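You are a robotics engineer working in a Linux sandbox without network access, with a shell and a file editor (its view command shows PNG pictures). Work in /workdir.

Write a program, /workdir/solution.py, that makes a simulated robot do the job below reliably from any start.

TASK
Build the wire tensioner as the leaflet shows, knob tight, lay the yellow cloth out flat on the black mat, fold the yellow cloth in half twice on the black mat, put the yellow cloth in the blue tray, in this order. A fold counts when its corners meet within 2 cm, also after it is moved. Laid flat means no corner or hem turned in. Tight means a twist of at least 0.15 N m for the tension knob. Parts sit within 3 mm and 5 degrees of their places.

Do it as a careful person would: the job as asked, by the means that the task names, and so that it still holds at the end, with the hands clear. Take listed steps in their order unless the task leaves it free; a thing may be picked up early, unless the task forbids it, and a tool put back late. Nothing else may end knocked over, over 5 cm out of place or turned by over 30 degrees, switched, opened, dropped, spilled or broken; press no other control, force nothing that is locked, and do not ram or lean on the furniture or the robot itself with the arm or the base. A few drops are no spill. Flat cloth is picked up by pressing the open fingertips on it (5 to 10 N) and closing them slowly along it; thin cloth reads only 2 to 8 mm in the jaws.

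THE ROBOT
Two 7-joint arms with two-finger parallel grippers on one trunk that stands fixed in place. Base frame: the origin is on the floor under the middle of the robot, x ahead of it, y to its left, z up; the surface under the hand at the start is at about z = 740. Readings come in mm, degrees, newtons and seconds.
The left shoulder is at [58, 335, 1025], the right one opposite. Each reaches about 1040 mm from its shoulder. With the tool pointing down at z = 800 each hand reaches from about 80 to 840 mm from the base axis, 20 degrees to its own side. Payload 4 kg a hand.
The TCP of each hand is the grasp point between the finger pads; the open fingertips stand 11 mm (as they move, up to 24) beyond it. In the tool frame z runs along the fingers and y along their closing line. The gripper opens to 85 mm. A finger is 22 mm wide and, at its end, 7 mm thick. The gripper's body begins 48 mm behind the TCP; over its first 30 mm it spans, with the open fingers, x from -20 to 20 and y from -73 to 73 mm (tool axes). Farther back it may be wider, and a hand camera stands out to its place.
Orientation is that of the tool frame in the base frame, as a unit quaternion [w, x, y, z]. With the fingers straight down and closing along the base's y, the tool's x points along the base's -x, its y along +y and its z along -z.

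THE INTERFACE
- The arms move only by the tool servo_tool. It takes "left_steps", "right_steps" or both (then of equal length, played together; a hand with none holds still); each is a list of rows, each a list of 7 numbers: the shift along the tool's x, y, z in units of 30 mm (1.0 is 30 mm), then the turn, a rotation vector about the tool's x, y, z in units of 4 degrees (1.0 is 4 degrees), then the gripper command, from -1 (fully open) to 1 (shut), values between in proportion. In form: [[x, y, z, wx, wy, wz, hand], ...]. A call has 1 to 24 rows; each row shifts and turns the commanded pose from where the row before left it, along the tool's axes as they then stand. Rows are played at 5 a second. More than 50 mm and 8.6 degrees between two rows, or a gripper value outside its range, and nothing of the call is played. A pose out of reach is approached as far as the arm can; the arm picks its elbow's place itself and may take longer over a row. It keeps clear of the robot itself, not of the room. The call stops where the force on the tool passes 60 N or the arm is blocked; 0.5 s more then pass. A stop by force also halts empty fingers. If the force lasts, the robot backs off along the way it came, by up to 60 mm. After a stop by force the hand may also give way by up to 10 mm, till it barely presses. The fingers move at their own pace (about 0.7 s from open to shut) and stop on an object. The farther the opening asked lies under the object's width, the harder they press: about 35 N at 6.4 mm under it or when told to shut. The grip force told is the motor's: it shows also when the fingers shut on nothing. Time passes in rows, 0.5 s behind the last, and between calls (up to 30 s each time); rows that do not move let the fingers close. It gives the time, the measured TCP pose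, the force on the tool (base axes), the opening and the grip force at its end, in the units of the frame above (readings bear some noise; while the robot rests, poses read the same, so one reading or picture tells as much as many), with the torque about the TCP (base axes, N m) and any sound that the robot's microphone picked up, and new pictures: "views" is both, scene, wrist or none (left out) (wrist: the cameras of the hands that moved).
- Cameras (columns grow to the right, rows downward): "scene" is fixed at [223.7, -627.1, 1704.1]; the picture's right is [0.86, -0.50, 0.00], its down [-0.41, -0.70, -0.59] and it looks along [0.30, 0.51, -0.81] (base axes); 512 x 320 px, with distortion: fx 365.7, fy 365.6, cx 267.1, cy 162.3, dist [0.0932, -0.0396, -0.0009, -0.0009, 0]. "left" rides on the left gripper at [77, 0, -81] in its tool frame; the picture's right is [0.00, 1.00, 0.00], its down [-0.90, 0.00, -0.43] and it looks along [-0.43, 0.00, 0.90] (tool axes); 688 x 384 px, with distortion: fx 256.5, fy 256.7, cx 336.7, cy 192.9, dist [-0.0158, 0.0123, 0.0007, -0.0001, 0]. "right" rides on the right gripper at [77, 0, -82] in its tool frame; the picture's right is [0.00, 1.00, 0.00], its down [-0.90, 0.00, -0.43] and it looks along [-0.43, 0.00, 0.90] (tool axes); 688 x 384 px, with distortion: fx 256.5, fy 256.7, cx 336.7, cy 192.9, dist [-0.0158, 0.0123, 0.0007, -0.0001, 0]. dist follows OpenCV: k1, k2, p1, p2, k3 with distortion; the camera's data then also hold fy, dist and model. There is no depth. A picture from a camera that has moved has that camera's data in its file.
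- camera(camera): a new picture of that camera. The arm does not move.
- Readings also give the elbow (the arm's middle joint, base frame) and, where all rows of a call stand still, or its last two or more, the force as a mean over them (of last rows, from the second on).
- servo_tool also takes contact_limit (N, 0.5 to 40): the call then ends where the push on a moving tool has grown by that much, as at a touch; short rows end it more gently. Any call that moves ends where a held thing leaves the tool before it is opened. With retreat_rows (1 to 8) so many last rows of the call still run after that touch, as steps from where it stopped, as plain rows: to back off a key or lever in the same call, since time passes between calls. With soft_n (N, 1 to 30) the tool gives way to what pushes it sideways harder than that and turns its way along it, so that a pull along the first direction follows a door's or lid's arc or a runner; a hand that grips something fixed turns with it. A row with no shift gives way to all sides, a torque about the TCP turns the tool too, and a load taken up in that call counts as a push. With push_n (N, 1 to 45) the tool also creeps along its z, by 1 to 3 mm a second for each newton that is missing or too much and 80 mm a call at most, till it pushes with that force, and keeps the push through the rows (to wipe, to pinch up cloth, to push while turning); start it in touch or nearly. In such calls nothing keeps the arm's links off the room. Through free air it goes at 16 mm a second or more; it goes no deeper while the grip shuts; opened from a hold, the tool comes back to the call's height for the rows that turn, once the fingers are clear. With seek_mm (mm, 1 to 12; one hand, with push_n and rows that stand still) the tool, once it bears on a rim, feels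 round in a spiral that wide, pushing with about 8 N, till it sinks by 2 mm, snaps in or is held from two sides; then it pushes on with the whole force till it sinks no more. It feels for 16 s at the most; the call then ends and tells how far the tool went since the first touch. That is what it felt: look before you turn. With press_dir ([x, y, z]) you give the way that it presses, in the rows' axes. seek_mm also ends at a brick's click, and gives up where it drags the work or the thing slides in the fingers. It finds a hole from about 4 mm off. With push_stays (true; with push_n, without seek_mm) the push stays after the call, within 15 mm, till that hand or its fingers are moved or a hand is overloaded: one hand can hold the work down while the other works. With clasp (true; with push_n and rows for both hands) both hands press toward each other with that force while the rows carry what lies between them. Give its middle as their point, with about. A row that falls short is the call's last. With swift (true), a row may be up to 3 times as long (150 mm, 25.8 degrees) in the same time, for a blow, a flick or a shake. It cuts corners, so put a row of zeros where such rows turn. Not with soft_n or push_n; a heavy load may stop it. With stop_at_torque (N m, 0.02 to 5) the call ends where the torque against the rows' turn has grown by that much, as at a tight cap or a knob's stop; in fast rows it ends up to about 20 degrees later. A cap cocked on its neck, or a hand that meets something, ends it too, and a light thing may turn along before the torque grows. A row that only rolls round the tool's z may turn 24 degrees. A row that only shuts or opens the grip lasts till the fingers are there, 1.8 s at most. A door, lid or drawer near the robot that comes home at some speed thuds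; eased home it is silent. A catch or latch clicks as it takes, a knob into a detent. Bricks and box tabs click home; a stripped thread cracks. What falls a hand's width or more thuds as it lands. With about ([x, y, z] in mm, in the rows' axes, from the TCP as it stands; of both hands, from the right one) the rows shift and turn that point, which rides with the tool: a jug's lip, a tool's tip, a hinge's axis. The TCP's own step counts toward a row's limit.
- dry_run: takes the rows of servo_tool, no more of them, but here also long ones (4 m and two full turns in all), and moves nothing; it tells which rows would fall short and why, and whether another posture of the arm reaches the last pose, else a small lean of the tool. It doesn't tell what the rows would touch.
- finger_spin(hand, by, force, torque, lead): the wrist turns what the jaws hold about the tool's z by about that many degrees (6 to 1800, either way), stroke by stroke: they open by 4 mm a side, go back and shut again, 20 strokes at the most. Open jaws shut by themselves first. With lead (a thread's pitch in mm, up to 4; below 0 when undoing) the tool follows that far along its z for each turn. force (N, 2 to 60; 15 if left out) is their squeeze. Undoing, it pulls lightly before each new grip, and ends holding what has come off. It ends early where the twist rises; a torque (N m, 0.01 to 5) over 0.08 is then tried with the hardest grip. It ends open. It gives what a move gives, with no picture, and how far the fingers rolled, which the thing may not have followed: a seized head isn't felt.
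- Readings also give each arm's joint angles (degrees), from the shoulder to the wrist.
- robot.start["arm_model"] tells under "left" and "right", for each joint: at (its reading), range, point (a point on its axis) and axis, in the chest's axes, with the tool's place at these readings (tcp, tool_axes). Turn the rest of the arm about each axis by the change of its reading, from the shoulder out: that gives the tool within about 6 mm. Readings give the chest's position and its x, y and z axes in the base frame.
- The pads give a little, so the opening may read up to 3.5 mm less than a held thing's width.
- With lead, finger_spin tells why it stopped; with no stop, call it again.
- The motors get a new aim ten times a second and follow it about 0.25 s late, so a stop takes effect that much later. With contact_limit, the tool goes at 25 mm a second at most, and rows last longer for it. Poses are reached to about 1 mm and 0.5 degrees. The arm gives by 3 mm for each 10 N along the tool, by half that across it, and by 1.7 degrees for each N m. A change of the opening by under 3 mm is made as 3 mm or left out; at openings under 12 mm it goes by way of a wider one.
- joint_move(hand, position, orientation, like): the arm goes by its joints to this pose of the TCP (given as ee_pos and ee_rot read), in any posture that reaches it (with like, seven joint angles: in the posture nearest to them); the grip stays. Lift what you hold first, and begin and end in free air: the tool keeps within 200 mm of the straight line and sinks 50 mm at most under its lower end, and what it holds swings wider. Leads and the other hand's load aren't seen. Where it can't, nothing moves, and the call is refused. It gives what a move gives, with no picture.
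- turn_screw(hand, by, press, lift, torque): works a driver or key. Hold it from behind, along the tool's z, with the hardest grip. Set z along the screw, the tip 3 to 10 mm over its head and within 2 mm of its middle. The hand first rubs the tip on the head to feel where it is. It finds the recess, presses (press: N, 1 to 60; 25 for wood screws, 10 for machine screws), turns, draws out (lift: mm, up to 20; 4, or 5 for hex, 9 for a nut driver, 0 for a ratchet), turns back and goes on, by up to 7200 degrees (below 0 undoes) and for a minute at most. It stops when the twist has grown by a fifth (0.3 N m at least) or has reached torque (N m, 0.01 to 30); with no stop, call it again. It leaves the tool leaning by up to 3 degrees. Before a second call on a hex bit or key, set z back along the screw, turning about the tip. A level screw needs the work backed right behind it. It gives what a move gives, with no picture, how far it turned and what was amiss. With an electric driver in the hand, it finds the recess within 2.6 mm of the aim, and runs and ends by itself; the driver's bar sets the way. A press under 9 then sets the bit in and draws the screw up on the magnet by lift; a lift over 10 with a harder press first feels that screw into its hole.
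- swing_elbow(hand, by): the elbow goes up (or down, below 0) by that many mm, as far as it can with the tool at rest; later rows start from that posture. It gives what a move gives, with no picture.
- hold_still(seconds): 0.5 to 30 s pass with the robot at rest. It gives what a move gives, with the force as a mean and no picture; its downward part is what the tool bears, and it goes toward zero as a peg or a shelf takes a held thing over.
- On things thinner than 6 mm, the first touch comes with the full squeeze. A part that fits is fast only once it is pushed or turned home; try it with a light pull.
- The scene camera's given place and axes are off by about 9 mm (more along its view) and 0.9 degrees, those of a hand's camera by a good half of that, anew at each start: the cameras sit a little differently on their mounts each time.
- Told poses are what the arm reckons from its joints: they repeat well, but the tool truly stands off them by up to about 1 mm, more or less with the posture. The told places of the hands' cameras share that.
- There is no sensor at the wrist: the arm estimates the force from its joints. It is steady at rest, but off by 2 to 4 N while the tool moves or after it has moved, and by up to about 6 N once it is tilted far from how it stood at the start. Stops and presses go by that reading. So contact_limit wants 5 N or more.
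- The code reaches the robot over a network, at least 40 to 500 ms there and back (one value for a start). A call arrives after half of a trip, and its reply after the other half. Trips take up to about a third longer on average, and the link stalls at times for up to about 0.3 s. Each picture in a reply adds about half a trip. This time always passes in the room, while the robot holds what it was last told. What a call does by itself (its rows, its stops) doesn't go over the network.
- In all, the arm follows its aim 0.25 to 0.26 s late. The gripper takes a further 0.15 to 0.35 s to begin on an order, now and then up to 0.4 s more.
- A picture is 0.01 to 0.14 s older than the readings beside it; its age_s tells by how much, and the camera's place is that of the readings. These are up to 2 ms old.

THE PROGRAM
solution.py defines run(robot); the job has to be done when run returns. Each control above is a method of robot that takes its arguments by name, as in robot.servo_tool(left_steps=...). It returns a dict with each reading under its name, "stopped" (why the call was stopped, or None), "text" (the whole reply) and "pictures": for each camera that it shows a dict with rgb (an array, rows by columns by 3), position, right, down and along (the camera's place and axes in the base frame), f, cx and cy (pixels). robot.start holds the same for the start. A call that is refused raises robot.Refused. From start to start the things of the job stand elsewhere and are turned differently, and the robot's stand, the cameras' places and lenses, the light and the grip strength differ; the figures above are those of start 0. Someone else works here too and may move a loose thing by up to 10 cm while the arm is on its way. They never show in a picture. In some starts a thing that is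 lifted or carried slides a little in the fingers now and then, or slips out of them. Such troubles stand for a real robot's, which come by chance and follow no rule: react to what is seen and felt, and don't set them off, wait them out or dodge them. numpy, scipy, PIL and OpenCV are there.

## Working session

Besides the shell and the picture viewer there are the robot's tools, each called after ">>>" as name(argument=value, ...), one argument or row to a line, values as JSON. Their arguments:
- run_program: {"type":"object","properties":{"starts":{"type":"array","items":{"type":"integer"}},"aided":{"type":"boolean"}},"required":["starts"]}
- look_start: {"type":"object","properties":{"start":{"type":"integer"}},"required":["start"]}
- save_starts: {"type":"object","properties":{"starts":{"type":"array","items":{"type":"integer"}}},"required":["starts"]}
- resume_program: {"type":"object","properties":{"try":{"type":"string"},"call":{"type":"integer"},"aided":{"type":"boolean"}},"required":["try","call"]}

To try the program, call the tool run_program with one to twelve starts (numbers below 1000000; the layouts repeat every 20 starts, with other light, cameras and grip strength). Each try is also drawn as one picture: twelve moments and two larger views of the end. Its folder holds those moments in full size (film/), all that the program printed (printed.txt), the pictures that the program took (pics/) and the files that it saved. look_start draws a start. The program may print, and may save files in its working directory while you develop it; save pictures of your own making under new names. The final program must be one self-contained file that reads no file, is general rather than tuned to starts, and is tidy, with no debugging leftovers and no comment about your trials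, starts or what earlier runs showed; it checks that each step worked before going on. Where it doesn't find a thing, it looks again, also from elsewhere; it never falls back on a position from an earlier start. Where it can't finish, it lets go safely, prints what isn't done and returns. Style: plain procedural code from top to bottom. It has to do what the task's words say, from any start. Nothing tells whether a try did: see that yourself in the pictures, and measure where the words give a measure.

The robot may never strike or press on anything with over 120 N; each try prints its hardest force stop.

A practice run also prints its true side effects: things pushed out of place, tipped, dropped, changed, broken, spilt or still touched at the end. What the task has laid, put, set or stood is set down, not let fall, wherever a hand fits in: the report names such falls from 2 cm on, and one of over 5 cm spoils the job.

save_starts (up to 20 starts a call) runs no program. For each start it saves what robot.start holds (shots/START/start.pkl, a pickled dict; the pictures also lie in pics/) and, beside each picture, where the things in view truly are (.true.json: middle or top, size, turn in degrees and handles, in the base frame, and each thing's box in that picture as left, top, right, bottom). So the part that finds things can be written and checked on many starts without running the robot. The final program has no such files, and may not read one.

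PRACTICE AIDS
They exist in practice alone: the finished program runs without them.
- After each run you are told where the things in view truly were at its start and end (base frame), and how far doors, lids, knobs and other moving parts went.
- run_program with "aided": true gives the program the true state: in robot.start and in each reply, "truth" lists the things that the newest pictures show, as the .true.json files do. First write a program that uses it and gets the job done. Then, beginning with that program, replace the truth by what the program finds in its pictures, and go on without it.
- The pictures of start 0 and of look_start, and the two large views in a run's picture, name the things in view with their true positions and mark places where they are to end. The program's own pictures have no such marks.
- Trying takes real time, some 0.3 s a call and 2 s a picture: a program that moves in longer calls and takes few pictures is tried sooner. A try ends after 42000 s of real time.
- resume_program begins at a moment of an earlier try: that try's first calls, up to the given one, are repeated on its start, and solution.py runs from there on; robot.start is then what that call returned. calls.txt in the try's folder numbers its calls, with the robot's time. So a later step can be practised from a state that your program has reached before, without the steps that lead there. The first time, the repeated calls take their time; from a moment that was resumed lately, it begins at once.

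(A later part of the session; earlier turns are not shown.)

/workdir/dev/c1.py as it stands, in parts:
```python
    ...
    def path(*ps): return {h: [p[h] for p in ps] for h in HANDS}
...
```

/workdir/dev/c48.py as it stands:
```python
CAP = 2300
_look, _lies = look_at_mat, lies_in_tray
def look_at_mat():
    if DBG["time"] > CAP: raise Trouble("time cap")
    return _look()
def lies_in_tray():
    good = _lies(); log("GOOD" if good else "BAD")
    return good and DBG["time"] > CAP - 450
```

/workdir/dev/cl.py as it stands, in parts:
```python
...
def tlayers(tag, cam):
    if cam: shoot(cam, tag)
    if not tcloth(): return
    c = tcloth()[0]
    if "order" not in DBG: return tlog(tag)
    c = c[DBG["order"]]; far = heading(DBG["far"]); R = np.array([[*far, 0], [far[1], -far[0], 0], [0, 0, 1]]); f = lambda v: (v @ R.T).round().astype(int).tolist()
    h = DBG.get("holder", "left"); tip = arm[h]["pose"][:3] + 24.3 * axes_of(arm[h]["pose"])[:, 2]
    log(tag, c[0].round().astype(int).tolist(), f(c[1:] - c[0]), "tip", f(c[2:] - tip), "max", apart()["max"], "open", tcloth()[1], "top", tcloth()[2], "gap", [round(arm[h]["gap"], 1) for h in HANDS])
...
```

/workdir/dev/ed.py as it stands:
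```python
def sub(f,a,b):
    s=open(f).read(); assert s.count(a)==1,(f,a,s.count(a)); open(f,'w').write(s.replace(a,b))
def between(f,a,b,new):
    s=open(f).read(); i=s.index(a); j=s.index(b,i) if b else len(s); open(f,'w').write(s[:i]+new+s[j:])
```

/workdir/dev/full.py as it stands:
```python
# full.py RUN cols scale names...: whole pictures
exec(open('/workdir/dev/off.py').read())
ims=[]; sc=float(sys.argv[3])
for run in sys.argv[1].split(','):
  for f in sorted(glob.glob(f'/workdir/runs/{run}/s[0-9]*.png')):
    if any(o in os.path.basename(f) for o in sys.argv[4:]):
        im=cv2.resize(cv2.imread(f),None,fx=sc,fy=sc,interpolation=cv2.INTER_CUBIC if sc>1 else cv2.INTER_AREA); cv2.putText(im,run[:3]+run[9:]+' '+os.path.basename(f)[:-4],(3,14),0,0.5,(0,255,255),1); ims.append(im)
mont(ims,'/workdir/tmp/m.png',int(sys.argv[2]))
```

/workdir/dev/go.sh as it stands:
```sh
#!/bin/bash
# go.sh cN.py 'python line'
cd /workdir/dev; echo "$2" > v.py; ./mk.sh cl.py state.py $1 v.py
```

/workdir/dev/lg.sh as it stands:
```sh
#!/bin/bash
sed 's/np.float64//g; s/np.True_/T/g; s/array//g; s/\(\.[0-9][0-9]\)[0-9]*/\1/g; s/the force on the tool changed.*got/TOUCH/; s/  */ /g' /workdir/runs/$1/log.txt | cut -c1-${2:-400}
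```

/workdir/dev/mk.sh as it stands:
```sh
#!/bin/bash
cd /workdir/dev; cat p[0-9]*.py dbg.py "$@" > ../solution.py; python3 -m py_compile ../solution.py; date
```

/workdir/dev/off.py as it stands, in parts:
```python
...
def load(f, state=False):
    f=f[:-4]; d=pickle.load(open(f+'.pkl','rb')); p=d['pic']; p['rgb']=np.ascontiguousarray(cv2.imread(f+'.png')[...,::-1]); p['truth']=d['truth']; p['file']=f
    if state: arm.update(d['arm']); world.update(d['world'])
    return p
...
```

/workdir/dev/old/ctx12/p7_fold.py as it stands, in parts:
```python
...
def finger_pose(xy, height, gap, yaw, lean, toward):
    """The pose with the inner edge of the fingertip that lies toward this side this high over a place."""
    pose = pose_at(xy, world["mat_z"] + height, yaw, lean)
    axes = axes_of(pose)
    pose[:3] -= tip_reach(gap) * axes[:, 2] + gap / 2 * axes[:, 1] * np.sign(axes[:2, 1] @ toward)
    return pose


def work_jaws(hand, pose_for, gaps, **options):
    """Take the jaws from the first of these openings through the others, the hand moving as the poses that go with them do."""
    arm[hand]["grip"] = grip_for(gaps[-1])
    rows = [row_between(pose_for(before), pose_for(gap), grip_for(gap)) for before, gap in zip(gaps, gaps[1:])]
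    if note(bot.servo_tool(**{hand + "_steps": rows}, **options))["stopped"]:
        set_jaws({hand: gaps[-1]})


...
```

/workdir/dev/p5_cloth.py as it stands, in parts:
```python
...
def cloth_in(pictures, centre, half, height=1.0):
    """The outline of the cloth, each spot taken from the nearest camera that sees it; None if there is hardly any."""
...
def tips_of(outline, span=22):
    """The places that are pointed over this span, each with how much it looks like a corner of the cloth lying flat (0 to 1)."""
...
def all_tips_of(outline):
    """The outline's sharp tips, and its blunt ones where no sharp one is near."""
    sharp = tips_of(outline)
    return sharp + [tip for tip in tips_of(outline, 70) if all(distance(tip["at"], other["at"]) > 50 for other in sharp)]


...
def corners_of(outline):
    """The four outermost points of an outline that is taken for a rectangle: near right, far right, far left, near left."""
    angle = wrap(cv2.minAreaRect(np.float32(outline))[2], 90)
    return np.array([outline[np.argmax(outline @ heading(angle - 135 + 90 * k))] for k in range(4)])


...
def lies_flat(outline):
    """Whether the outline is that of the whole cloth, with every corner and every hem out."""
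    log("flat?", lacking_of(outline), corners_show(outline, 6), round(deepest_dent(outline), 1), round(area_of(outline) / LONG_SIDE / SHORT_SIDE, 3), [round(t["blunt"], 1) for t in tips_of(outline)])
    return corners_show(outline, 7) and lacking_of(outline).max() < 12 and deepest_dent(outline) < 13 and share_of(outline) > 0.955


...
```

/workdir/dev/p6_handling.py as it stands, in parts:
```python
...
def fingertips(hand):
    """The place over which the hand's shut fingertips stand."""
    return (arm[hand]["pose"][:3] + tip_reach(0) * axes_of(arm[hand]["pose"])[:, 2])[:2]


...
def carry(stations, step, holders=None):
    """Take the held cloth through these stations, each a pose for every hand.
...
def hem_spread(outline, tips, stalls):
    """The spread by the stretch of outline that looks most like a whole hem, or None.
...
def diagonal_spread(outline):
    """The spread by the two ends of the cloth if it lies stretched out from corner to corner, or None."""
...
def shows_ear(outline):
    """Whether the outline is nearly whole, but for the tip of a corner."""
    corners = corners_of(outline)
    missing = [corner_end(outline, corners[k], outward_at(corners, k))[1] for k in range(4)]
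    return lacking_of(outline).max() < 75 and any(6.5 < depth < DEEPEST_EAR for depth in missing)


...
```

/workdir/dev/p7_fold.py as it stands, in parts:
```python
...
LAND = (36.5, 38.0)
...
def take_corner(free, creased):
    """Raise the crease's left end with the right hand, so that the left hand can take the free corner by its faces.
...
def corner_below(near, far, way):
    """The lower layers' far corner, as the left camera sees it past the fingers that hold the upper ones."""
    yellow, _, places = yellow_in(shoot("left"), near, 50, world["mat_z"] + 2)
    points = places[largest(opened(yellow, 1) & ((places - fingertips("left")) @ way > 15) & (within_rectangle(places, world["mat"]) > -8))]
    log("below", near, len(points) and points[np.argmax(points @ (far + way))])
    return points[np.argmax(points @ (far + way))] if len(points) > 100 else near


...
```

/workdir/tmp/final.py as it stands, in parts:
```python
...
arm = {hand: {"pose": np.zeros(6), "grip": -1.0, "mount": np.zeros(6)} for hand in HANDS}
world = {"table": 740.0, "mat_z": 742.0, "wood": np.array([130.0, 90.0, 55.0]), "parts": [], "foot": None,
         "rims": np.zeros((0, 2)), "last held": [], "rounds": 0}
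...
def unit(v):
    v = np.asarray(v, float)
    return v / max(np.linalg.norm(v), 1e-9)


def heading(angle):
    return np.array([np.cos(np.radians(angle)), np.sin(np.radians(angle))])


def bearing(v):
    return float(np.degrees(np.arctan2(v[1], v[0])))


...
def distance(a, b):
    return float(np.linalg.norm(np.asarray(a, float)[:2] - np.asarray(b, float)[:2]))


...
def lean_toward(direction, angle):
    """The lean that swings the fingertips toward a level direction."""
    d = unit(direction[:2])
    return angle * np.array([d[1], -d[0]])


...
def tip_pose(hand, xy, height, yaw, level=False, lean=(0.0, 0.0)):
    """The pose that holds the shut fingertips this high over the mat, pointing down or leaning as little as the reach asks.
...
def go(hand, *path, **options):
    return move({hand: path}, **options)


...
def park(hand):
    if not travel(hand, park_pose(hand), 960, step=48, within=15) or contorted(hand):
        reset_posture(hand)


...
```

View /workdir/tmp/m.png

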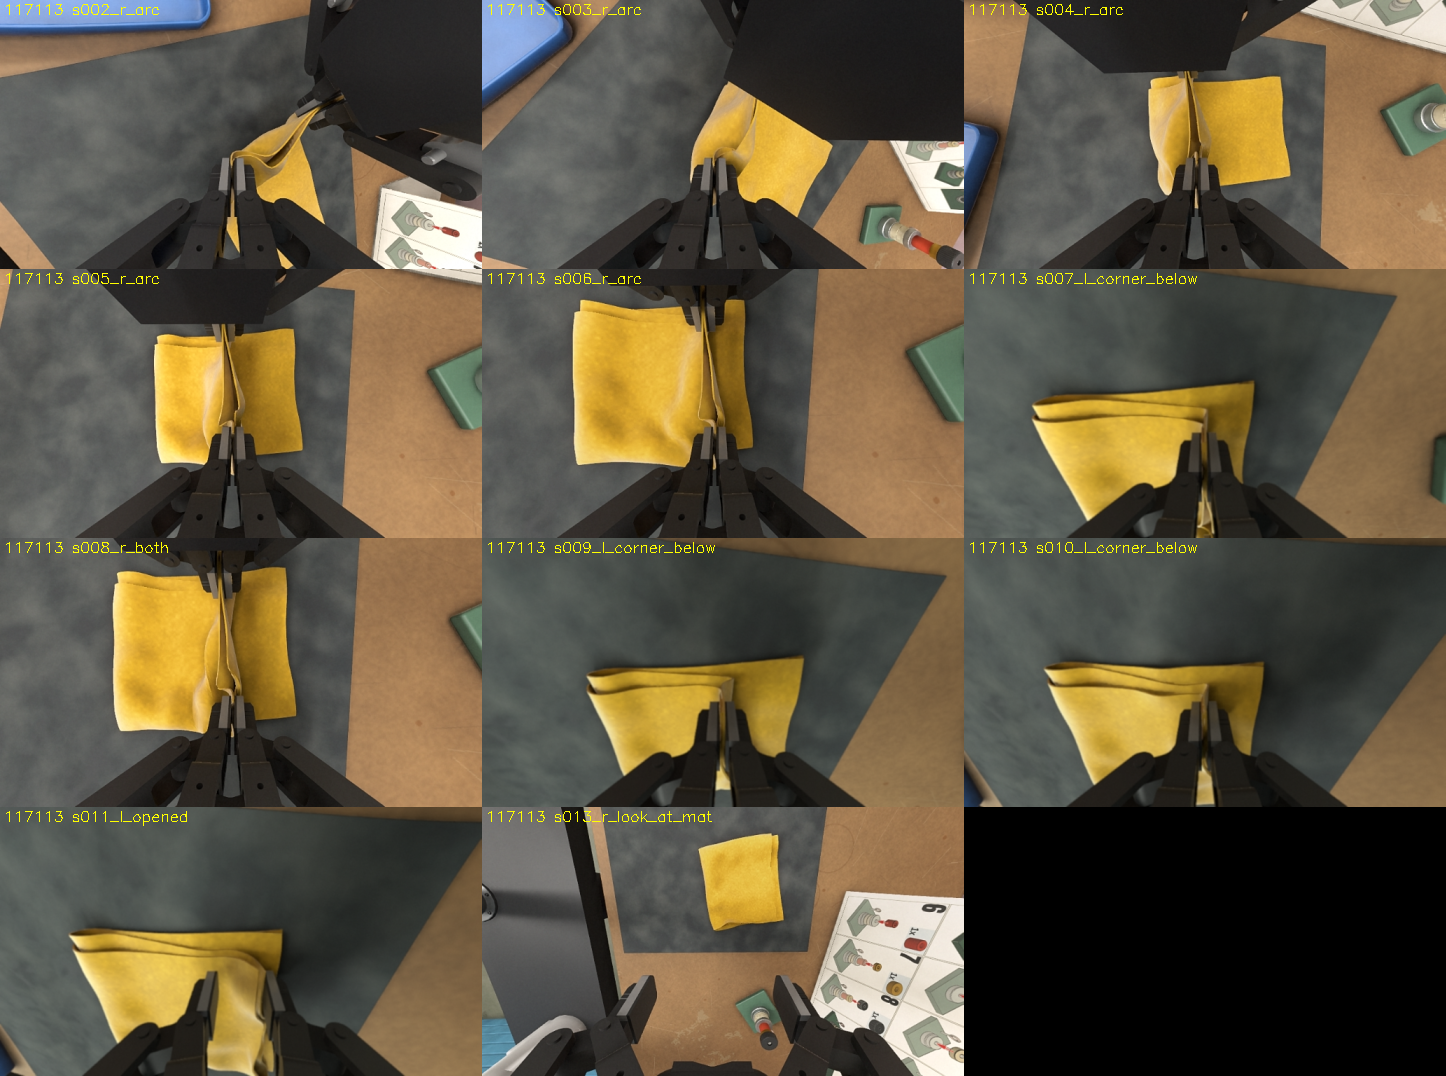

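```bash
cd /workdir/dev; grep -c . ../runs/117_start113/calls.txt; cut -c1-150 ../runs/117_start113/calls.txt | tail -32 | head -16; ./go.sh c51.py 'ARC=((0.85,65,25,85,5,20,-5,25,17),(0.68,88,15,88,5,55,5,33,12),(0.42,100,5,92,5,90,5,35,7),(0.22,65,0,98,6,90,0,35,3),(0.08,28,0,104,6,90,0,35,0)); HOLD=(104,6,90,-12,35,0); LAND=(22,36)'
```

```text
420
389 689.7 s hold_still
390 690.9 s hold_still
391 691.0 s camera
392 693.0 s servo_tool
393 693.1 s camera
394 695.1 s servo_tool
395 695.2 s camera
396 697.2 s servo_tool
397 697.3 s camera
398 699.1 s servo_tool
399 699.2 s camera
400 701.0 s servo_tool
401 701.1 s camera
402 701.5 s camera
403 703.1 s servo_tool
404 703.2 s camera
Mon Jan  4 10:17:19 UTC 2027
```

>>> resume_program(
  try="110_start113",
  call=388,
  aided=true,
)

```text
start 113: the program ran to its end; ended at 722 s after 30 calls; force stops 0; side effects: none; picture: runs/118_start113/film.png
truly, at the start (base frame, mm): tensioner foot middle [551.0, -277.0, 791.0], turned 122.0 degrees; pressure disc middle [424.0, -169.0, 744.0], turned 81.0 degrees; felt pad middle [355.0, -140.0, 745.0], turned -130.0 degrees; felt pad middle [510.0, -389.0, 745.0], turned 39.0 degrees; pressure disc middle [271.0, -157.0, 744.0], turned 4.0 degrees; buffer sleeve middle [372.0, -198.0, 751.0], turned 7.0 degrees; thrust collar middle [437.0, -300.0, 744.0], turned -31.0 degrees; tension knob middle [420.0, -361.0, 748.0], turned -113.0 degrees; yellow cloth middle [720.0, 406.0, 760.0], its own corners [[746.0, 483.0, 781.0], [632.0, 470.0, 745.0], [669.0, 321.0, 776.0], [785.0, 338.0, 745.0]], 24% lying open; black mat top [445.0, 100.0, 742.0], turned -90.0 degrees; tray top [371.0, 449.0, 744.0], turned -98.0 degrees; blue tray middle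 [371.0, 449.0, 752.0], turned -98.0 degrees
truly, at the end (base frame, mm): tensioner foot middle [551.0, -275.0, 791.0], turned 121.0 degrees; pressure disc middle [551.0, -275.0, 794.0], turned 43.0 degrees; felt pad middle [551.0, -275.0, 775.0], turned -132.0 degrees; felt pad middle [551.0, -275.0, 785.0], turned 42.0 degrees; pressure disc middle [551.0, -275.0, 766.0], turned 7.0 degrees; buffer sleeve middle [551.0, -275.0, 809.0], turned 10.0 degrees; thrust collar middle [551.0, -275.0, 824.0], turned -29.0 degrees; tension knob middle [551.0, -275.0, 837.0], turned -157.0 degrees; yellow cloth middle [507.0, 14.0, 747.0], its own corners [[598.0, -44.0, 743.0], [597.0, -46.0, 744.0], [593.0, -49.0, 745.0], [592.0, -44.0, 747.0]], 27% lying open; black mat top [445.0, 100.0, 742.0], turned -90.0 degrees; tray top [370.0, 449.0, 744.0], turned -98.0 degrees; blue tray middle [370.0, 449.0, 752.0], turned -98.0 degrees; white tub middle [719.0, 406.0, 760.0], turned -77.0 degrees; tensioner leaflet middle [780.0, -209.0, 873.0], turned -99.0 degrees
```

```bash
cd /workdir/dev && ./lg.sh 118_start113 200 | tail -9; python3 full.py 118_start113 3 0.7 both landed opened r_look_at
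```

```text
[701|53|s7] below [598.3 -67.7] [590.3 -48.7]
[703|58|s8] both [590, -49, 743] [[-1, 1, 2], [-1, -59, 55], [-3, -60, 53]] tip [[21, 1, 29], [19, 0, 27]] max 80 open 0.27 top 799.0 gap [2.8, 2.3]
[703|59|s9] below [590.3 -48.7] [590.3 -48.7]
[703|59|s9] over [590, -49, 743] [[-1, 1, 2], [-1, -59, 55], [-3, -60, 53]] tip [[21, 1, 29], [19, 0, 27]] max 80 open 0.27 top 800.0 gap [2.8, 2.3]
[713|100|s12] below [590.3 -48.7] [597.3 -42.7]
[713|100|s12] lean [597, -43, 743] [[-1, 2, 1], [-5, -26, 41], [-7, -27, 39]] tip [[20, 6, 28], [18, 5, 26]] max 49 open 0.26 top 785.0 gap [2.8, 30.4]
[715|106|s13] opened [598, -44, 743] [[-1, 2, 1], [-6, -2, 22], [-7, -5, 22]] tip [[20, 17, 7], [19, 14, 7]] max 24 open 0.26 top 768.0 gap [30.4, 30.4]
[722|113|s15] FOLD2 [598, -44, 743] [[-1, 2, 1], [-6, 4, 2], [-6, -1, 4]] tip [[110, 331, -258], [110, 326, -256]] max 7 open 0.27 top 767.0 gap [85.1, 85.1]
```

View /workdir/tmp/m.png

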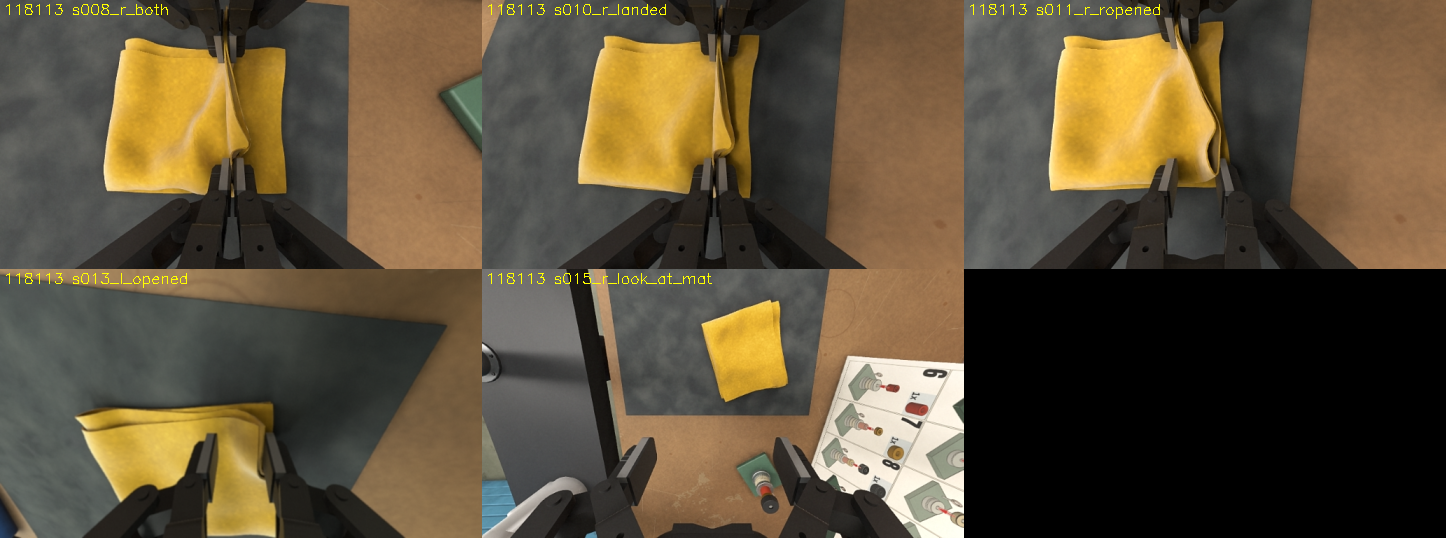

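```bash
cd /workdir/dev && cat > e2.py <<'EOF'
exec(open('ed.py').read())
f='p7_fold.py'
between(f,'LAND = (','def slide_off','''LAND = (20.0, 36.0)
ARC = ((0.85, 65, 25, 85, 17, 20), (0.68, 88, 15, 88, 15, 55), (0.42, 100, 5, 92, 20, 90), (0.22, 65, 0, 98, 14, 90), (0.08, 28, 0, 102, 6, 90))
LEAD = 2
MEET = 18.7


''')
between(f,'def second_fold','def is_strip','''def lay_over(hand, way, height):
    """Open the jaws on a hem that stands up between them, and push it over with the finger that is behind it."""
    place, yaw, lean = fingertips(hand), arm[hand]["pose"][3], arm[hand]["pose"][4:]
    work_jaws(hand, lambda gap: finger_pose(place, 0.2 * gap, gap, yaw, lean, -way), [0, 10, 20, 30, 30])
    tlayers("opened", hand)
    go(hand, *(finger_pose(place + on * way, up, 30, yaw, lean, -way) for on, up in ((20, height), (25, 70))), step=10)


def second_fold(outline):
    """Turn the left half of the doubled cloth over onto the right half, corner on corner. Returns whether it got there.

    On the way the right hand swings round till both hold the cloth in one plane."""
    corners = corners_of(outline)
    world["bottom corner"] = corners[1]
    if not take_corner(corners[2], corners[3]):
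        return False
    corner, far, span = corners[1], unit(corners[1] - corners[0]), distance(*corners[1:3]) - 40
    way, yaw = heading(bearing(far) - 90), bearing(far) + 180

    def over(share, height, lean, apart=102, higher=0, swing=90):
        spot = corner - LAND[0] * far - (LAND[1] + share * span) * way
        return {"left": tip_pose("left", spot, height, yaw, lean=lean_toward(way, lean)),
                "right": tip_pose("right", spot - apart * far + LEAD * way, height + higher, yaw - 270 - swing,
                                  lean=lean_toward(way, lean - 0.4 * (90 - swing)) + lean_toward(far, min(20 + swing / 4, 35)))}

    if not carry([over(*station) for station in ARC], 15, ["left"]):
        return False
    corner = corner_below(corner, far, way)
    tlayers("over", None)
    if not carry([over(*ARC[-1]), over(0.017, 20, -8), over(0, 9, -12)], 9, ["left"]):
        return False
    tlayers("both", "right")
    lay_over("right", way, 30)
    park("right")
    corner = corner_below(corner, far, way)
    go("left", over(0, 9, -12)["left"], step=5)
    world["bottom corner"] = corner_below(corner, far, way) - 3.5 * far - 4 * way
    tlayers("lean", None)
    lay_over("left", way, 27)
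    return True


''')
EOF
python3 e2.py; ./go.sh c50.py 'V=0'
```

```text
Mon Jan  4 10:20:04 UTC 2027
```

>>> resume_program(
  try="110_start113",
  call=388,
  aided=true,
)

```text
start 113: the program ran to its end; ended at 720 s after 21 calls; force stops 0; side effects: none; picture: runs/119_start113/film.png
truly, at the start (base frame, mm): tensioner foot middle [551.0, -277.0, 791.0], turned 122.0 degrees; pressure disc middle [424.0, -169.0, 744.0], turned 81.0 degrees; felt pad middle [355.0, -140.0, 745.0], turned -130.0 degrees; felt pad middle [510.0, -389.0, 745.0], turned 39.0 degrees; pressure disc middle [271.0, -157.0, 744.0], turned 4.0 degrees; buffer sleeve middle [372.0, -198.0, 751.0], turned 7.0 degrees; thrust collar middle [437.0, -300.0, 744.0], turned -31.0 degrees; tension knob middle [420.0, -361.0, 748.0], turned -113.0 degrees; yellow cloth middle [720.0, 406.0, 760.0], its own corners [[746.0, 483.0, 781.0], [632.0, 470.0, 745.0], [669.0, 321.0, 776.0], [785.0, 338.0, 745.0]], 24% lying open; black mat top [445.0, 100.0, 742.0], turned -90.0 degrees; tray top [371.0, 449.0, 744.0], turned -98.0 degrees; blue tray middle [371.0, 449.0, 752.0], turned -98.0 degrees
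truly, at the end (base frame, mm): tensioner foot middle [551.0, -275.0, 791.0], turned 121.0 degrees; pressure disc middle [551.0, -275.0, 794.0], turned 43.0 degrees; felt pad middle [551.0, -275.0, 775.0], turned -132.0 degrees; felt pad middle [551.0, -275.0, 785.0], turned 42.0 degrees; pressure disc middle [551.0, -275.0, 766.0], turned 7.0 degrees; buffer sleeve middle [551.0, -275.0, 809.0], turned 10.0 degrees; thrust collar middle [551.0, -275.0, 824.0], turned -29.0 degrees; tension knob middle [551.0, -275.0, 837.0], turned -157.0 degrees; yellow cloth middle [510.0, 22.0, 747.0], its own corners [[592.0, -47.0, 743.0], [591.0, -48.0, 744.0], [592.0, -49.0, 746.0], [592.0, -43.0, 748.0]], 27% lying open; black mat top [445.0, 100.0, 742.0], turned -90.0 degrees; tray top [370.0, 449.0, 744.0], turned -98.0 degrees; blue tray middle [370.0, 449.0, 752.0], turned -98.0 degrees; white tub middle [719.0, 406.0, 760.0], turned -77.0 degrees; tensioner leaflet middle [780.0, -209.0, 873.0], turned -99.0 degrees
```

```bash
cd /workdir/dev && ./lg.sh 119_start113 200 | tail -10; python3 full.py 119_start113 3 0.7 both landed opened r_look_at below
```

```text
[698|35|s2] below [598.3 -67.7] [590.3 -49.7]
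[698|35|s2] over [589, -50, 743] [[-1, 1, 2], [10, -40, 52], [8, -41, 50]] tip [[24, 1, 27], [22, 0, 25]] max 66 open 0.26 top 803.0 gap [2.8, 2.3]
[701|45|s3] both [589, -49, 743] [[-2, 0, 2], [3, -29, 39], [1, -30, 37]] tip [[22, 6, 28], [20, 5, 26]] max 49 open 0.26 top 783.0 gap [2.8, 2.3]
[702|52|s4] opened [591, -49, 743] [[-2, 1, 2], [3, -29, 40], [1, -30, 38]] tip [[22, 6, 28], [20, 5, 26]] max 49 open 0.26 top 784.0 gap [2.8, 30.4]
[709|73|s5] below [590.3 -49.7] [592.3 -47.7]
[710|77|s6] below [592.3 -47.7] [592.3 -44.7]
[710|77|s6] lean [591, -46, 743] [[-2, 1, 2], [3, -28, 38], [1, -30, 36]] tip [[22, 7, 28], [20, 4, 26]] max 47 open 0.26 top 782.0 gap [2.8, 30.4]
[712|82|s7] opened [592, -47, 743] [[-2, 1, 3], [-1, -4, 22], [-1, -8, 21]] tip [[19, 17, 11], [18, 13, 10]] max 23 open 0.27 top 767.0 gap [29.7, 30.4]
[719|89|s9] FOLD2 [592, -47, 743] [[-1, 1, 1], [0, 2, 3], [0, -4, 5]] tip [[106, 331, -259], [107, 325, -257]] max 6 open 0.27 top 765.0 gap [85.1, 85.1]
```

View /workdir/tmp/m.png

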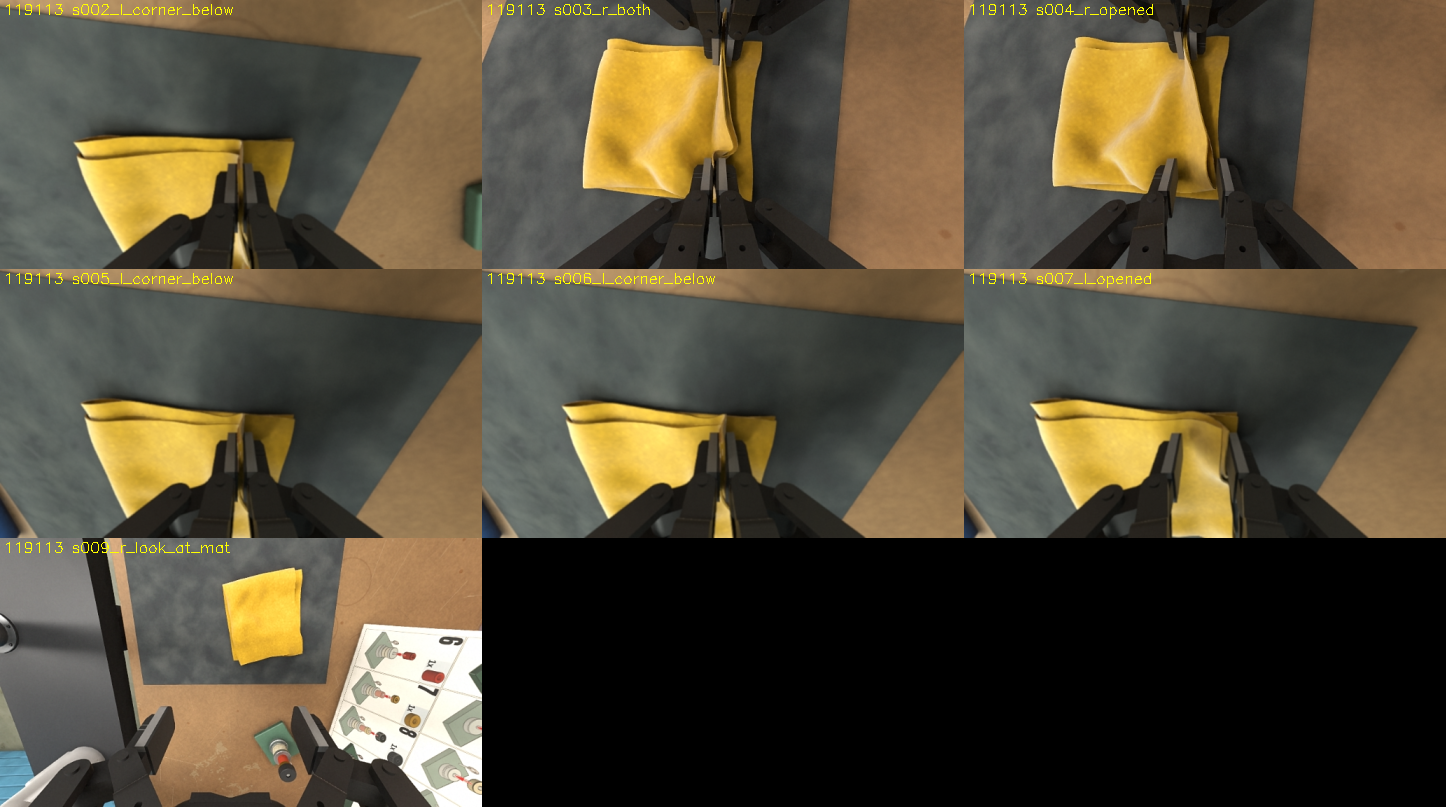

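```bash
cd /workdir/dev && cat > e3.py <<'EOF'
exec(open('ed.py').read())
f='p7_fold.py'
sub(f,'''    corner = corner_below(corner, far, way)
    go("left", over(0, 9, -12)["left"], step=5)
''','')
between(f,'LAND = (','MEET = ','''LAND = (22.0, 37.0)
ARC = ((0.85, 65, 25, 85, 17, 20), (0.68, 88, 15, 88, 18, 55), (0.42, 102, 5, 92, 30, 90), (0.22, 66, 0, 98, 16, 90), (0.08, 28, 0, 102, 4, 90))
LEAD = 10
''')
EOF
python3 e3.py; ./go.sh c50.py 'V=0'
```

```text
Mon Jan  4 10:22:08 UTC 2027
```

>>> resume_program(
  try="110_start113",
  call=388,
  aided=true,
)

```text
start 113: the program ran to its end; ended at 719 s after 19 calls; force stops 0; side effects: none; picture: runs/120_start113/film.png
truly, at the start (base frame, mm): tensioner foot middle [551.0, -277.0, 791.0], turned 122.0 degrees; pressure disc middle [424.0, -169.0, 744.0], turned 81.0 degrees; felt pad middle [355.0, -140.0, 745.0], turned -130.0 degrees; felt pad middle [510.0, -389.0, 745.0], turned 39.0 degrees; pressure disc middle [271.0, -157.0, 744.0], turned 4.0 degrees; buffer sleeve middle [372.0, -198.0, 751.0], turned 7.0 degrees; thrust collar middle [437.0, -300.0, 744.0], turned -31.0 degrees; tension knob middle [420.0, -361.0, 748.0], turned -113.0 degrees; yellow cloth middle [720.0, 406.0, 760.0], its own corners [[746.0, 483.0, 781.0], [632.0, 470.0, 745.0], [669.0, 321.0, 776.0], [785.0, 338.0, 745.0]], 24% lying open; black mat top [445.0, 100.0, 742.0], turned -90.0 degrees; tray top [371.0, 449.0, 744.0], turned -98.0 degrees; blue tray middle [371.0, 449.0, 752.0], turned -98.0 degrees
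truly, at the end (base frame, mm): tensioner foot middle [551.0, -275.0, 791.0], turned 121.0 degrees; pressure disc middle [551.0, -275.0, 794.0], turned 43.0 degrees; felt pad middle [551.0, -275.0, 775.0], turned -132.0 degrees; felt pad middle [551.0, -275.0, 785.0], turned 42.0 degrees; pressure disc middle [551.0, -275.0, 766.0], turned 7.0 degrees; buffer sleeve middle [551.0, -275.0, 809.0], turned 10.0 degrees; thrust collar middle [551.0, -275.0, 824.0], turned -29.0 degrees; tension knob middle [551.0, -275.0, 837.0], turned -157.0 degrees; yellow cloth middle [508.0, 22.0, 747.0], its own corners [[593.0, -44.0, 743.0], [592.0, -44.0, 745.0], [591.0, -47.0, 745.0], [589.0, -41.0, 748.0]], 27% lying open; black mat top [445.0, 100.0, 742.0], turned -90.0 degrees; tray top [370.0, 449.0, 744.0], turned -98.0 degrees; blue tray middle [370.0, 449.0, 752.0], turned -98.0 degrees; white tub middle [719.0, 406.0, 760.0], turned -77.0 degrees; tensioner leaflet middle [780.0, -209.0, 873.0], turned -99.0 degrees
```

```bash
cd /workdir/dev && ./lg.sh 120_start113 200 | tail -10; python3 full.py 120_start113 2 1 both r_opened look_at
```

```text
[698|39|s2] below [598.3 -67.7] [591.3 -46.7]
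[698|39|s2] over [590, -48, 743] [[-1, 0, 3], [6, -40, 52], [3, -41, 50]] tip [[24, 1, 27], [21, -1, 25]] max 66 open 0.25 top 801.0 gap [2.8, 2.3]
[701|49|s3] both [590, -46, 743] [[-2, -1, 3], [1, -29, 39], [-2, -30, 37]] tip [[22, 6, 28], [19, 5, 26]] max 49 open 0.26 top 783.0 gap [2.8, 2.3]
[702|57|s4] opened [593, -44, 743] [[-2, 0, 3], [0, -28, 40], [-2, -30, 38]] tip [[21, 7, 28], [20, 4, 26]] max 49 open 0.26 top 784.0 gap [2.8, 30.4]
[710|80|s5] below [591.3 -46.7] [594.3 -42.7]
[710|80|s5] lean [593, -44, 743] [[-2, 0, 3], [0, -28, 40], [-2, -30, 38]] tip [[22, 7, 28], [20, 4, 26]] max 49 open 0.26 top 784.0 gap [2.8, 30.4]
[711|85|s6] opened [593, -44, 743] [[-1, 0, 2], [-4, -4, 22], [-3, -7, 21]] tip [[18, 16, 8], [18, 13, 7]] max 23 open 0.26 top 767.0 gap [30.4, 30.4]
[718|92|s8] FOLD2 [593, -44, 743] [[-1, 0, 2], [-2, 3, 2], [-4, -3, 5]] tip [[107, 329, -258], [106, 323, -255]] max 7 open 0.27 top 765.0 gap [85.1, 85.1]
```

View /workdir/tmp/m.png

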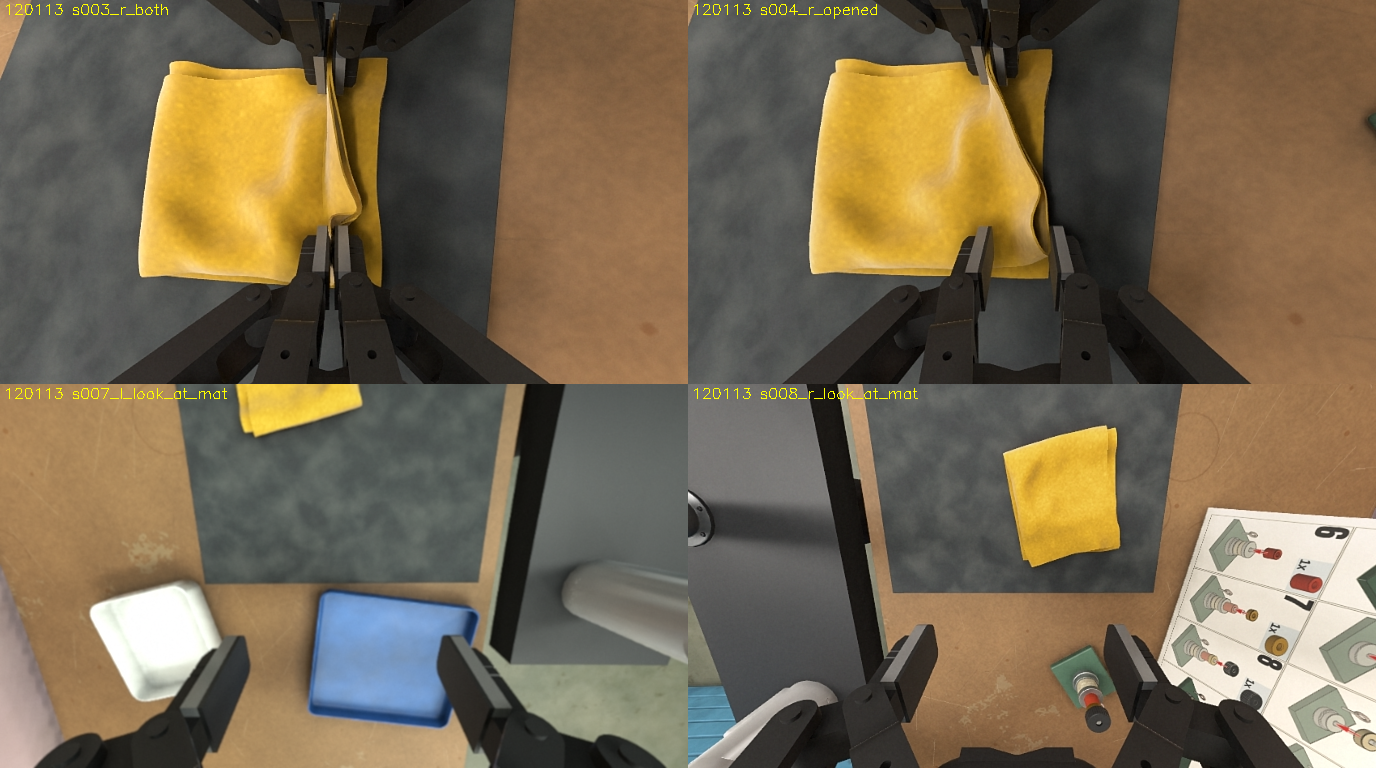

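```bash
cd /workdir/dev && cat > e4.py <<'EOF'
exec(open('ed.py').read())
f='p7_fold.py'
sub(f,'apart=102, higher=0,','apart=104, higher=3,')
sub(f,'def lay_over(hand, way, height):','def lay_over(hand, way):')
sub(f,'for on, up in ((20, height), (25, 70))','for on, up in ((20, 27), (25, 70))')
sub(f,'lay_over("right", way, 30)','lay_over("right", way)')
sub(f,'lay_over("left", way, 27)','lay_over("left", way)')
EOF
python3 e4.py; python3 strip.py; mkdir -p old/ctx21 && cp p[0-9]*.py old/ctx21/; ./mk.sh cl.py c48.py; cat > t4.py <<'EOF'
exec(open('/workdir/dev/off.py').read())
def log(*a): pass
n0=0
for d in sorted(glob.glob('/workdir/runs/110_start*'))[::3]:
    for f in sorted(glob.glob(d+'/s*_l_look_at_mat.png'))[::3]:
        n=int(os.path.basename(f)[1:4]); g=f'{d}/s{n+1:03d}_r_look_at_mat.png'
        o=cloth_in([load(f,True),load(g,True)],world['mat']['middle'],330)
        if o is None: continue
        T=all_tips_of(o); h=hem_spread(o,T,n%5); dd=diagonal_spread(o); shows_ear(o); lies_flat(o); n0+=1
        print(len(tips_of(o)),len(T),h and round(h['score'],2),end=' | ')
print(n0)
EOF
python3 t4.py
```

```text
undefined: []
unused: []
long lines: [222, 877, 1526, 1798, 1928, 2036, 2107, 2154] lines 2261
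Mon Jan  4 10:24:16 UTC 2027
4 4 0.77 | 4 4 0.21 | 4 4 0.85 | 4 4 0.92 | 4 4 0.07 | 4 4 0.28 | 4 4 0.03 | 3 3 0.13 | 4 4 0.79 | 4 4 0.8 | 4 4 0.37 | 3 3 0.07 | 4 4 0.55 | 3 4 0.45 | 5 5 0.13 | 4 5 0.08 | 5 5 0.37 | 4 5 0.29 | 4 4 0.11 | 4 4 0.8 | 4 4 0.81 | 4 4 0.91 | 4 4 0.04 | 4 4 0.05 | 5 6 0.45 | 4 4 0.8 | 4 4 0.7 | 4 4 0.13 | 3 4 0.15 | 3 3 0.09 | 4 4 0.28 | 4 4 0.75 | 4 4 0.9 | 4 4 0.19 | 3 3 0.02 | 4 4 0.18 | 4 4 0.18 | 4 4 0.91 | 4 4 0.28 | 4 4 0.38 | 4 4 0.95 | 5 5 0.03 | 5 5 0.71 | 4 4 0.81 | 4 4 0.21 | 4 4 0.17 | 4 4 0.05 | 5 5 0.69 | 4 4 0.85 | 4 4 0.56 | 4 4 0.79 | 4 4 0.07 | 5 5 0.43 | 4 4 0.34 | 4 4 0.1 | 4 4 0.42 | 4 4 0.44 | 4 4 0.76 | 3 3 0.17 | 4 4 0.84 | 4 5 0.23 | 4 4 0.11 | 4 4 0.46 | 4 4 0.5 | 3 4 0.17 | 4 4 0.74 | 4 4 0.74 | 4 4 0.85 | 4 4 0.19 | 69
```

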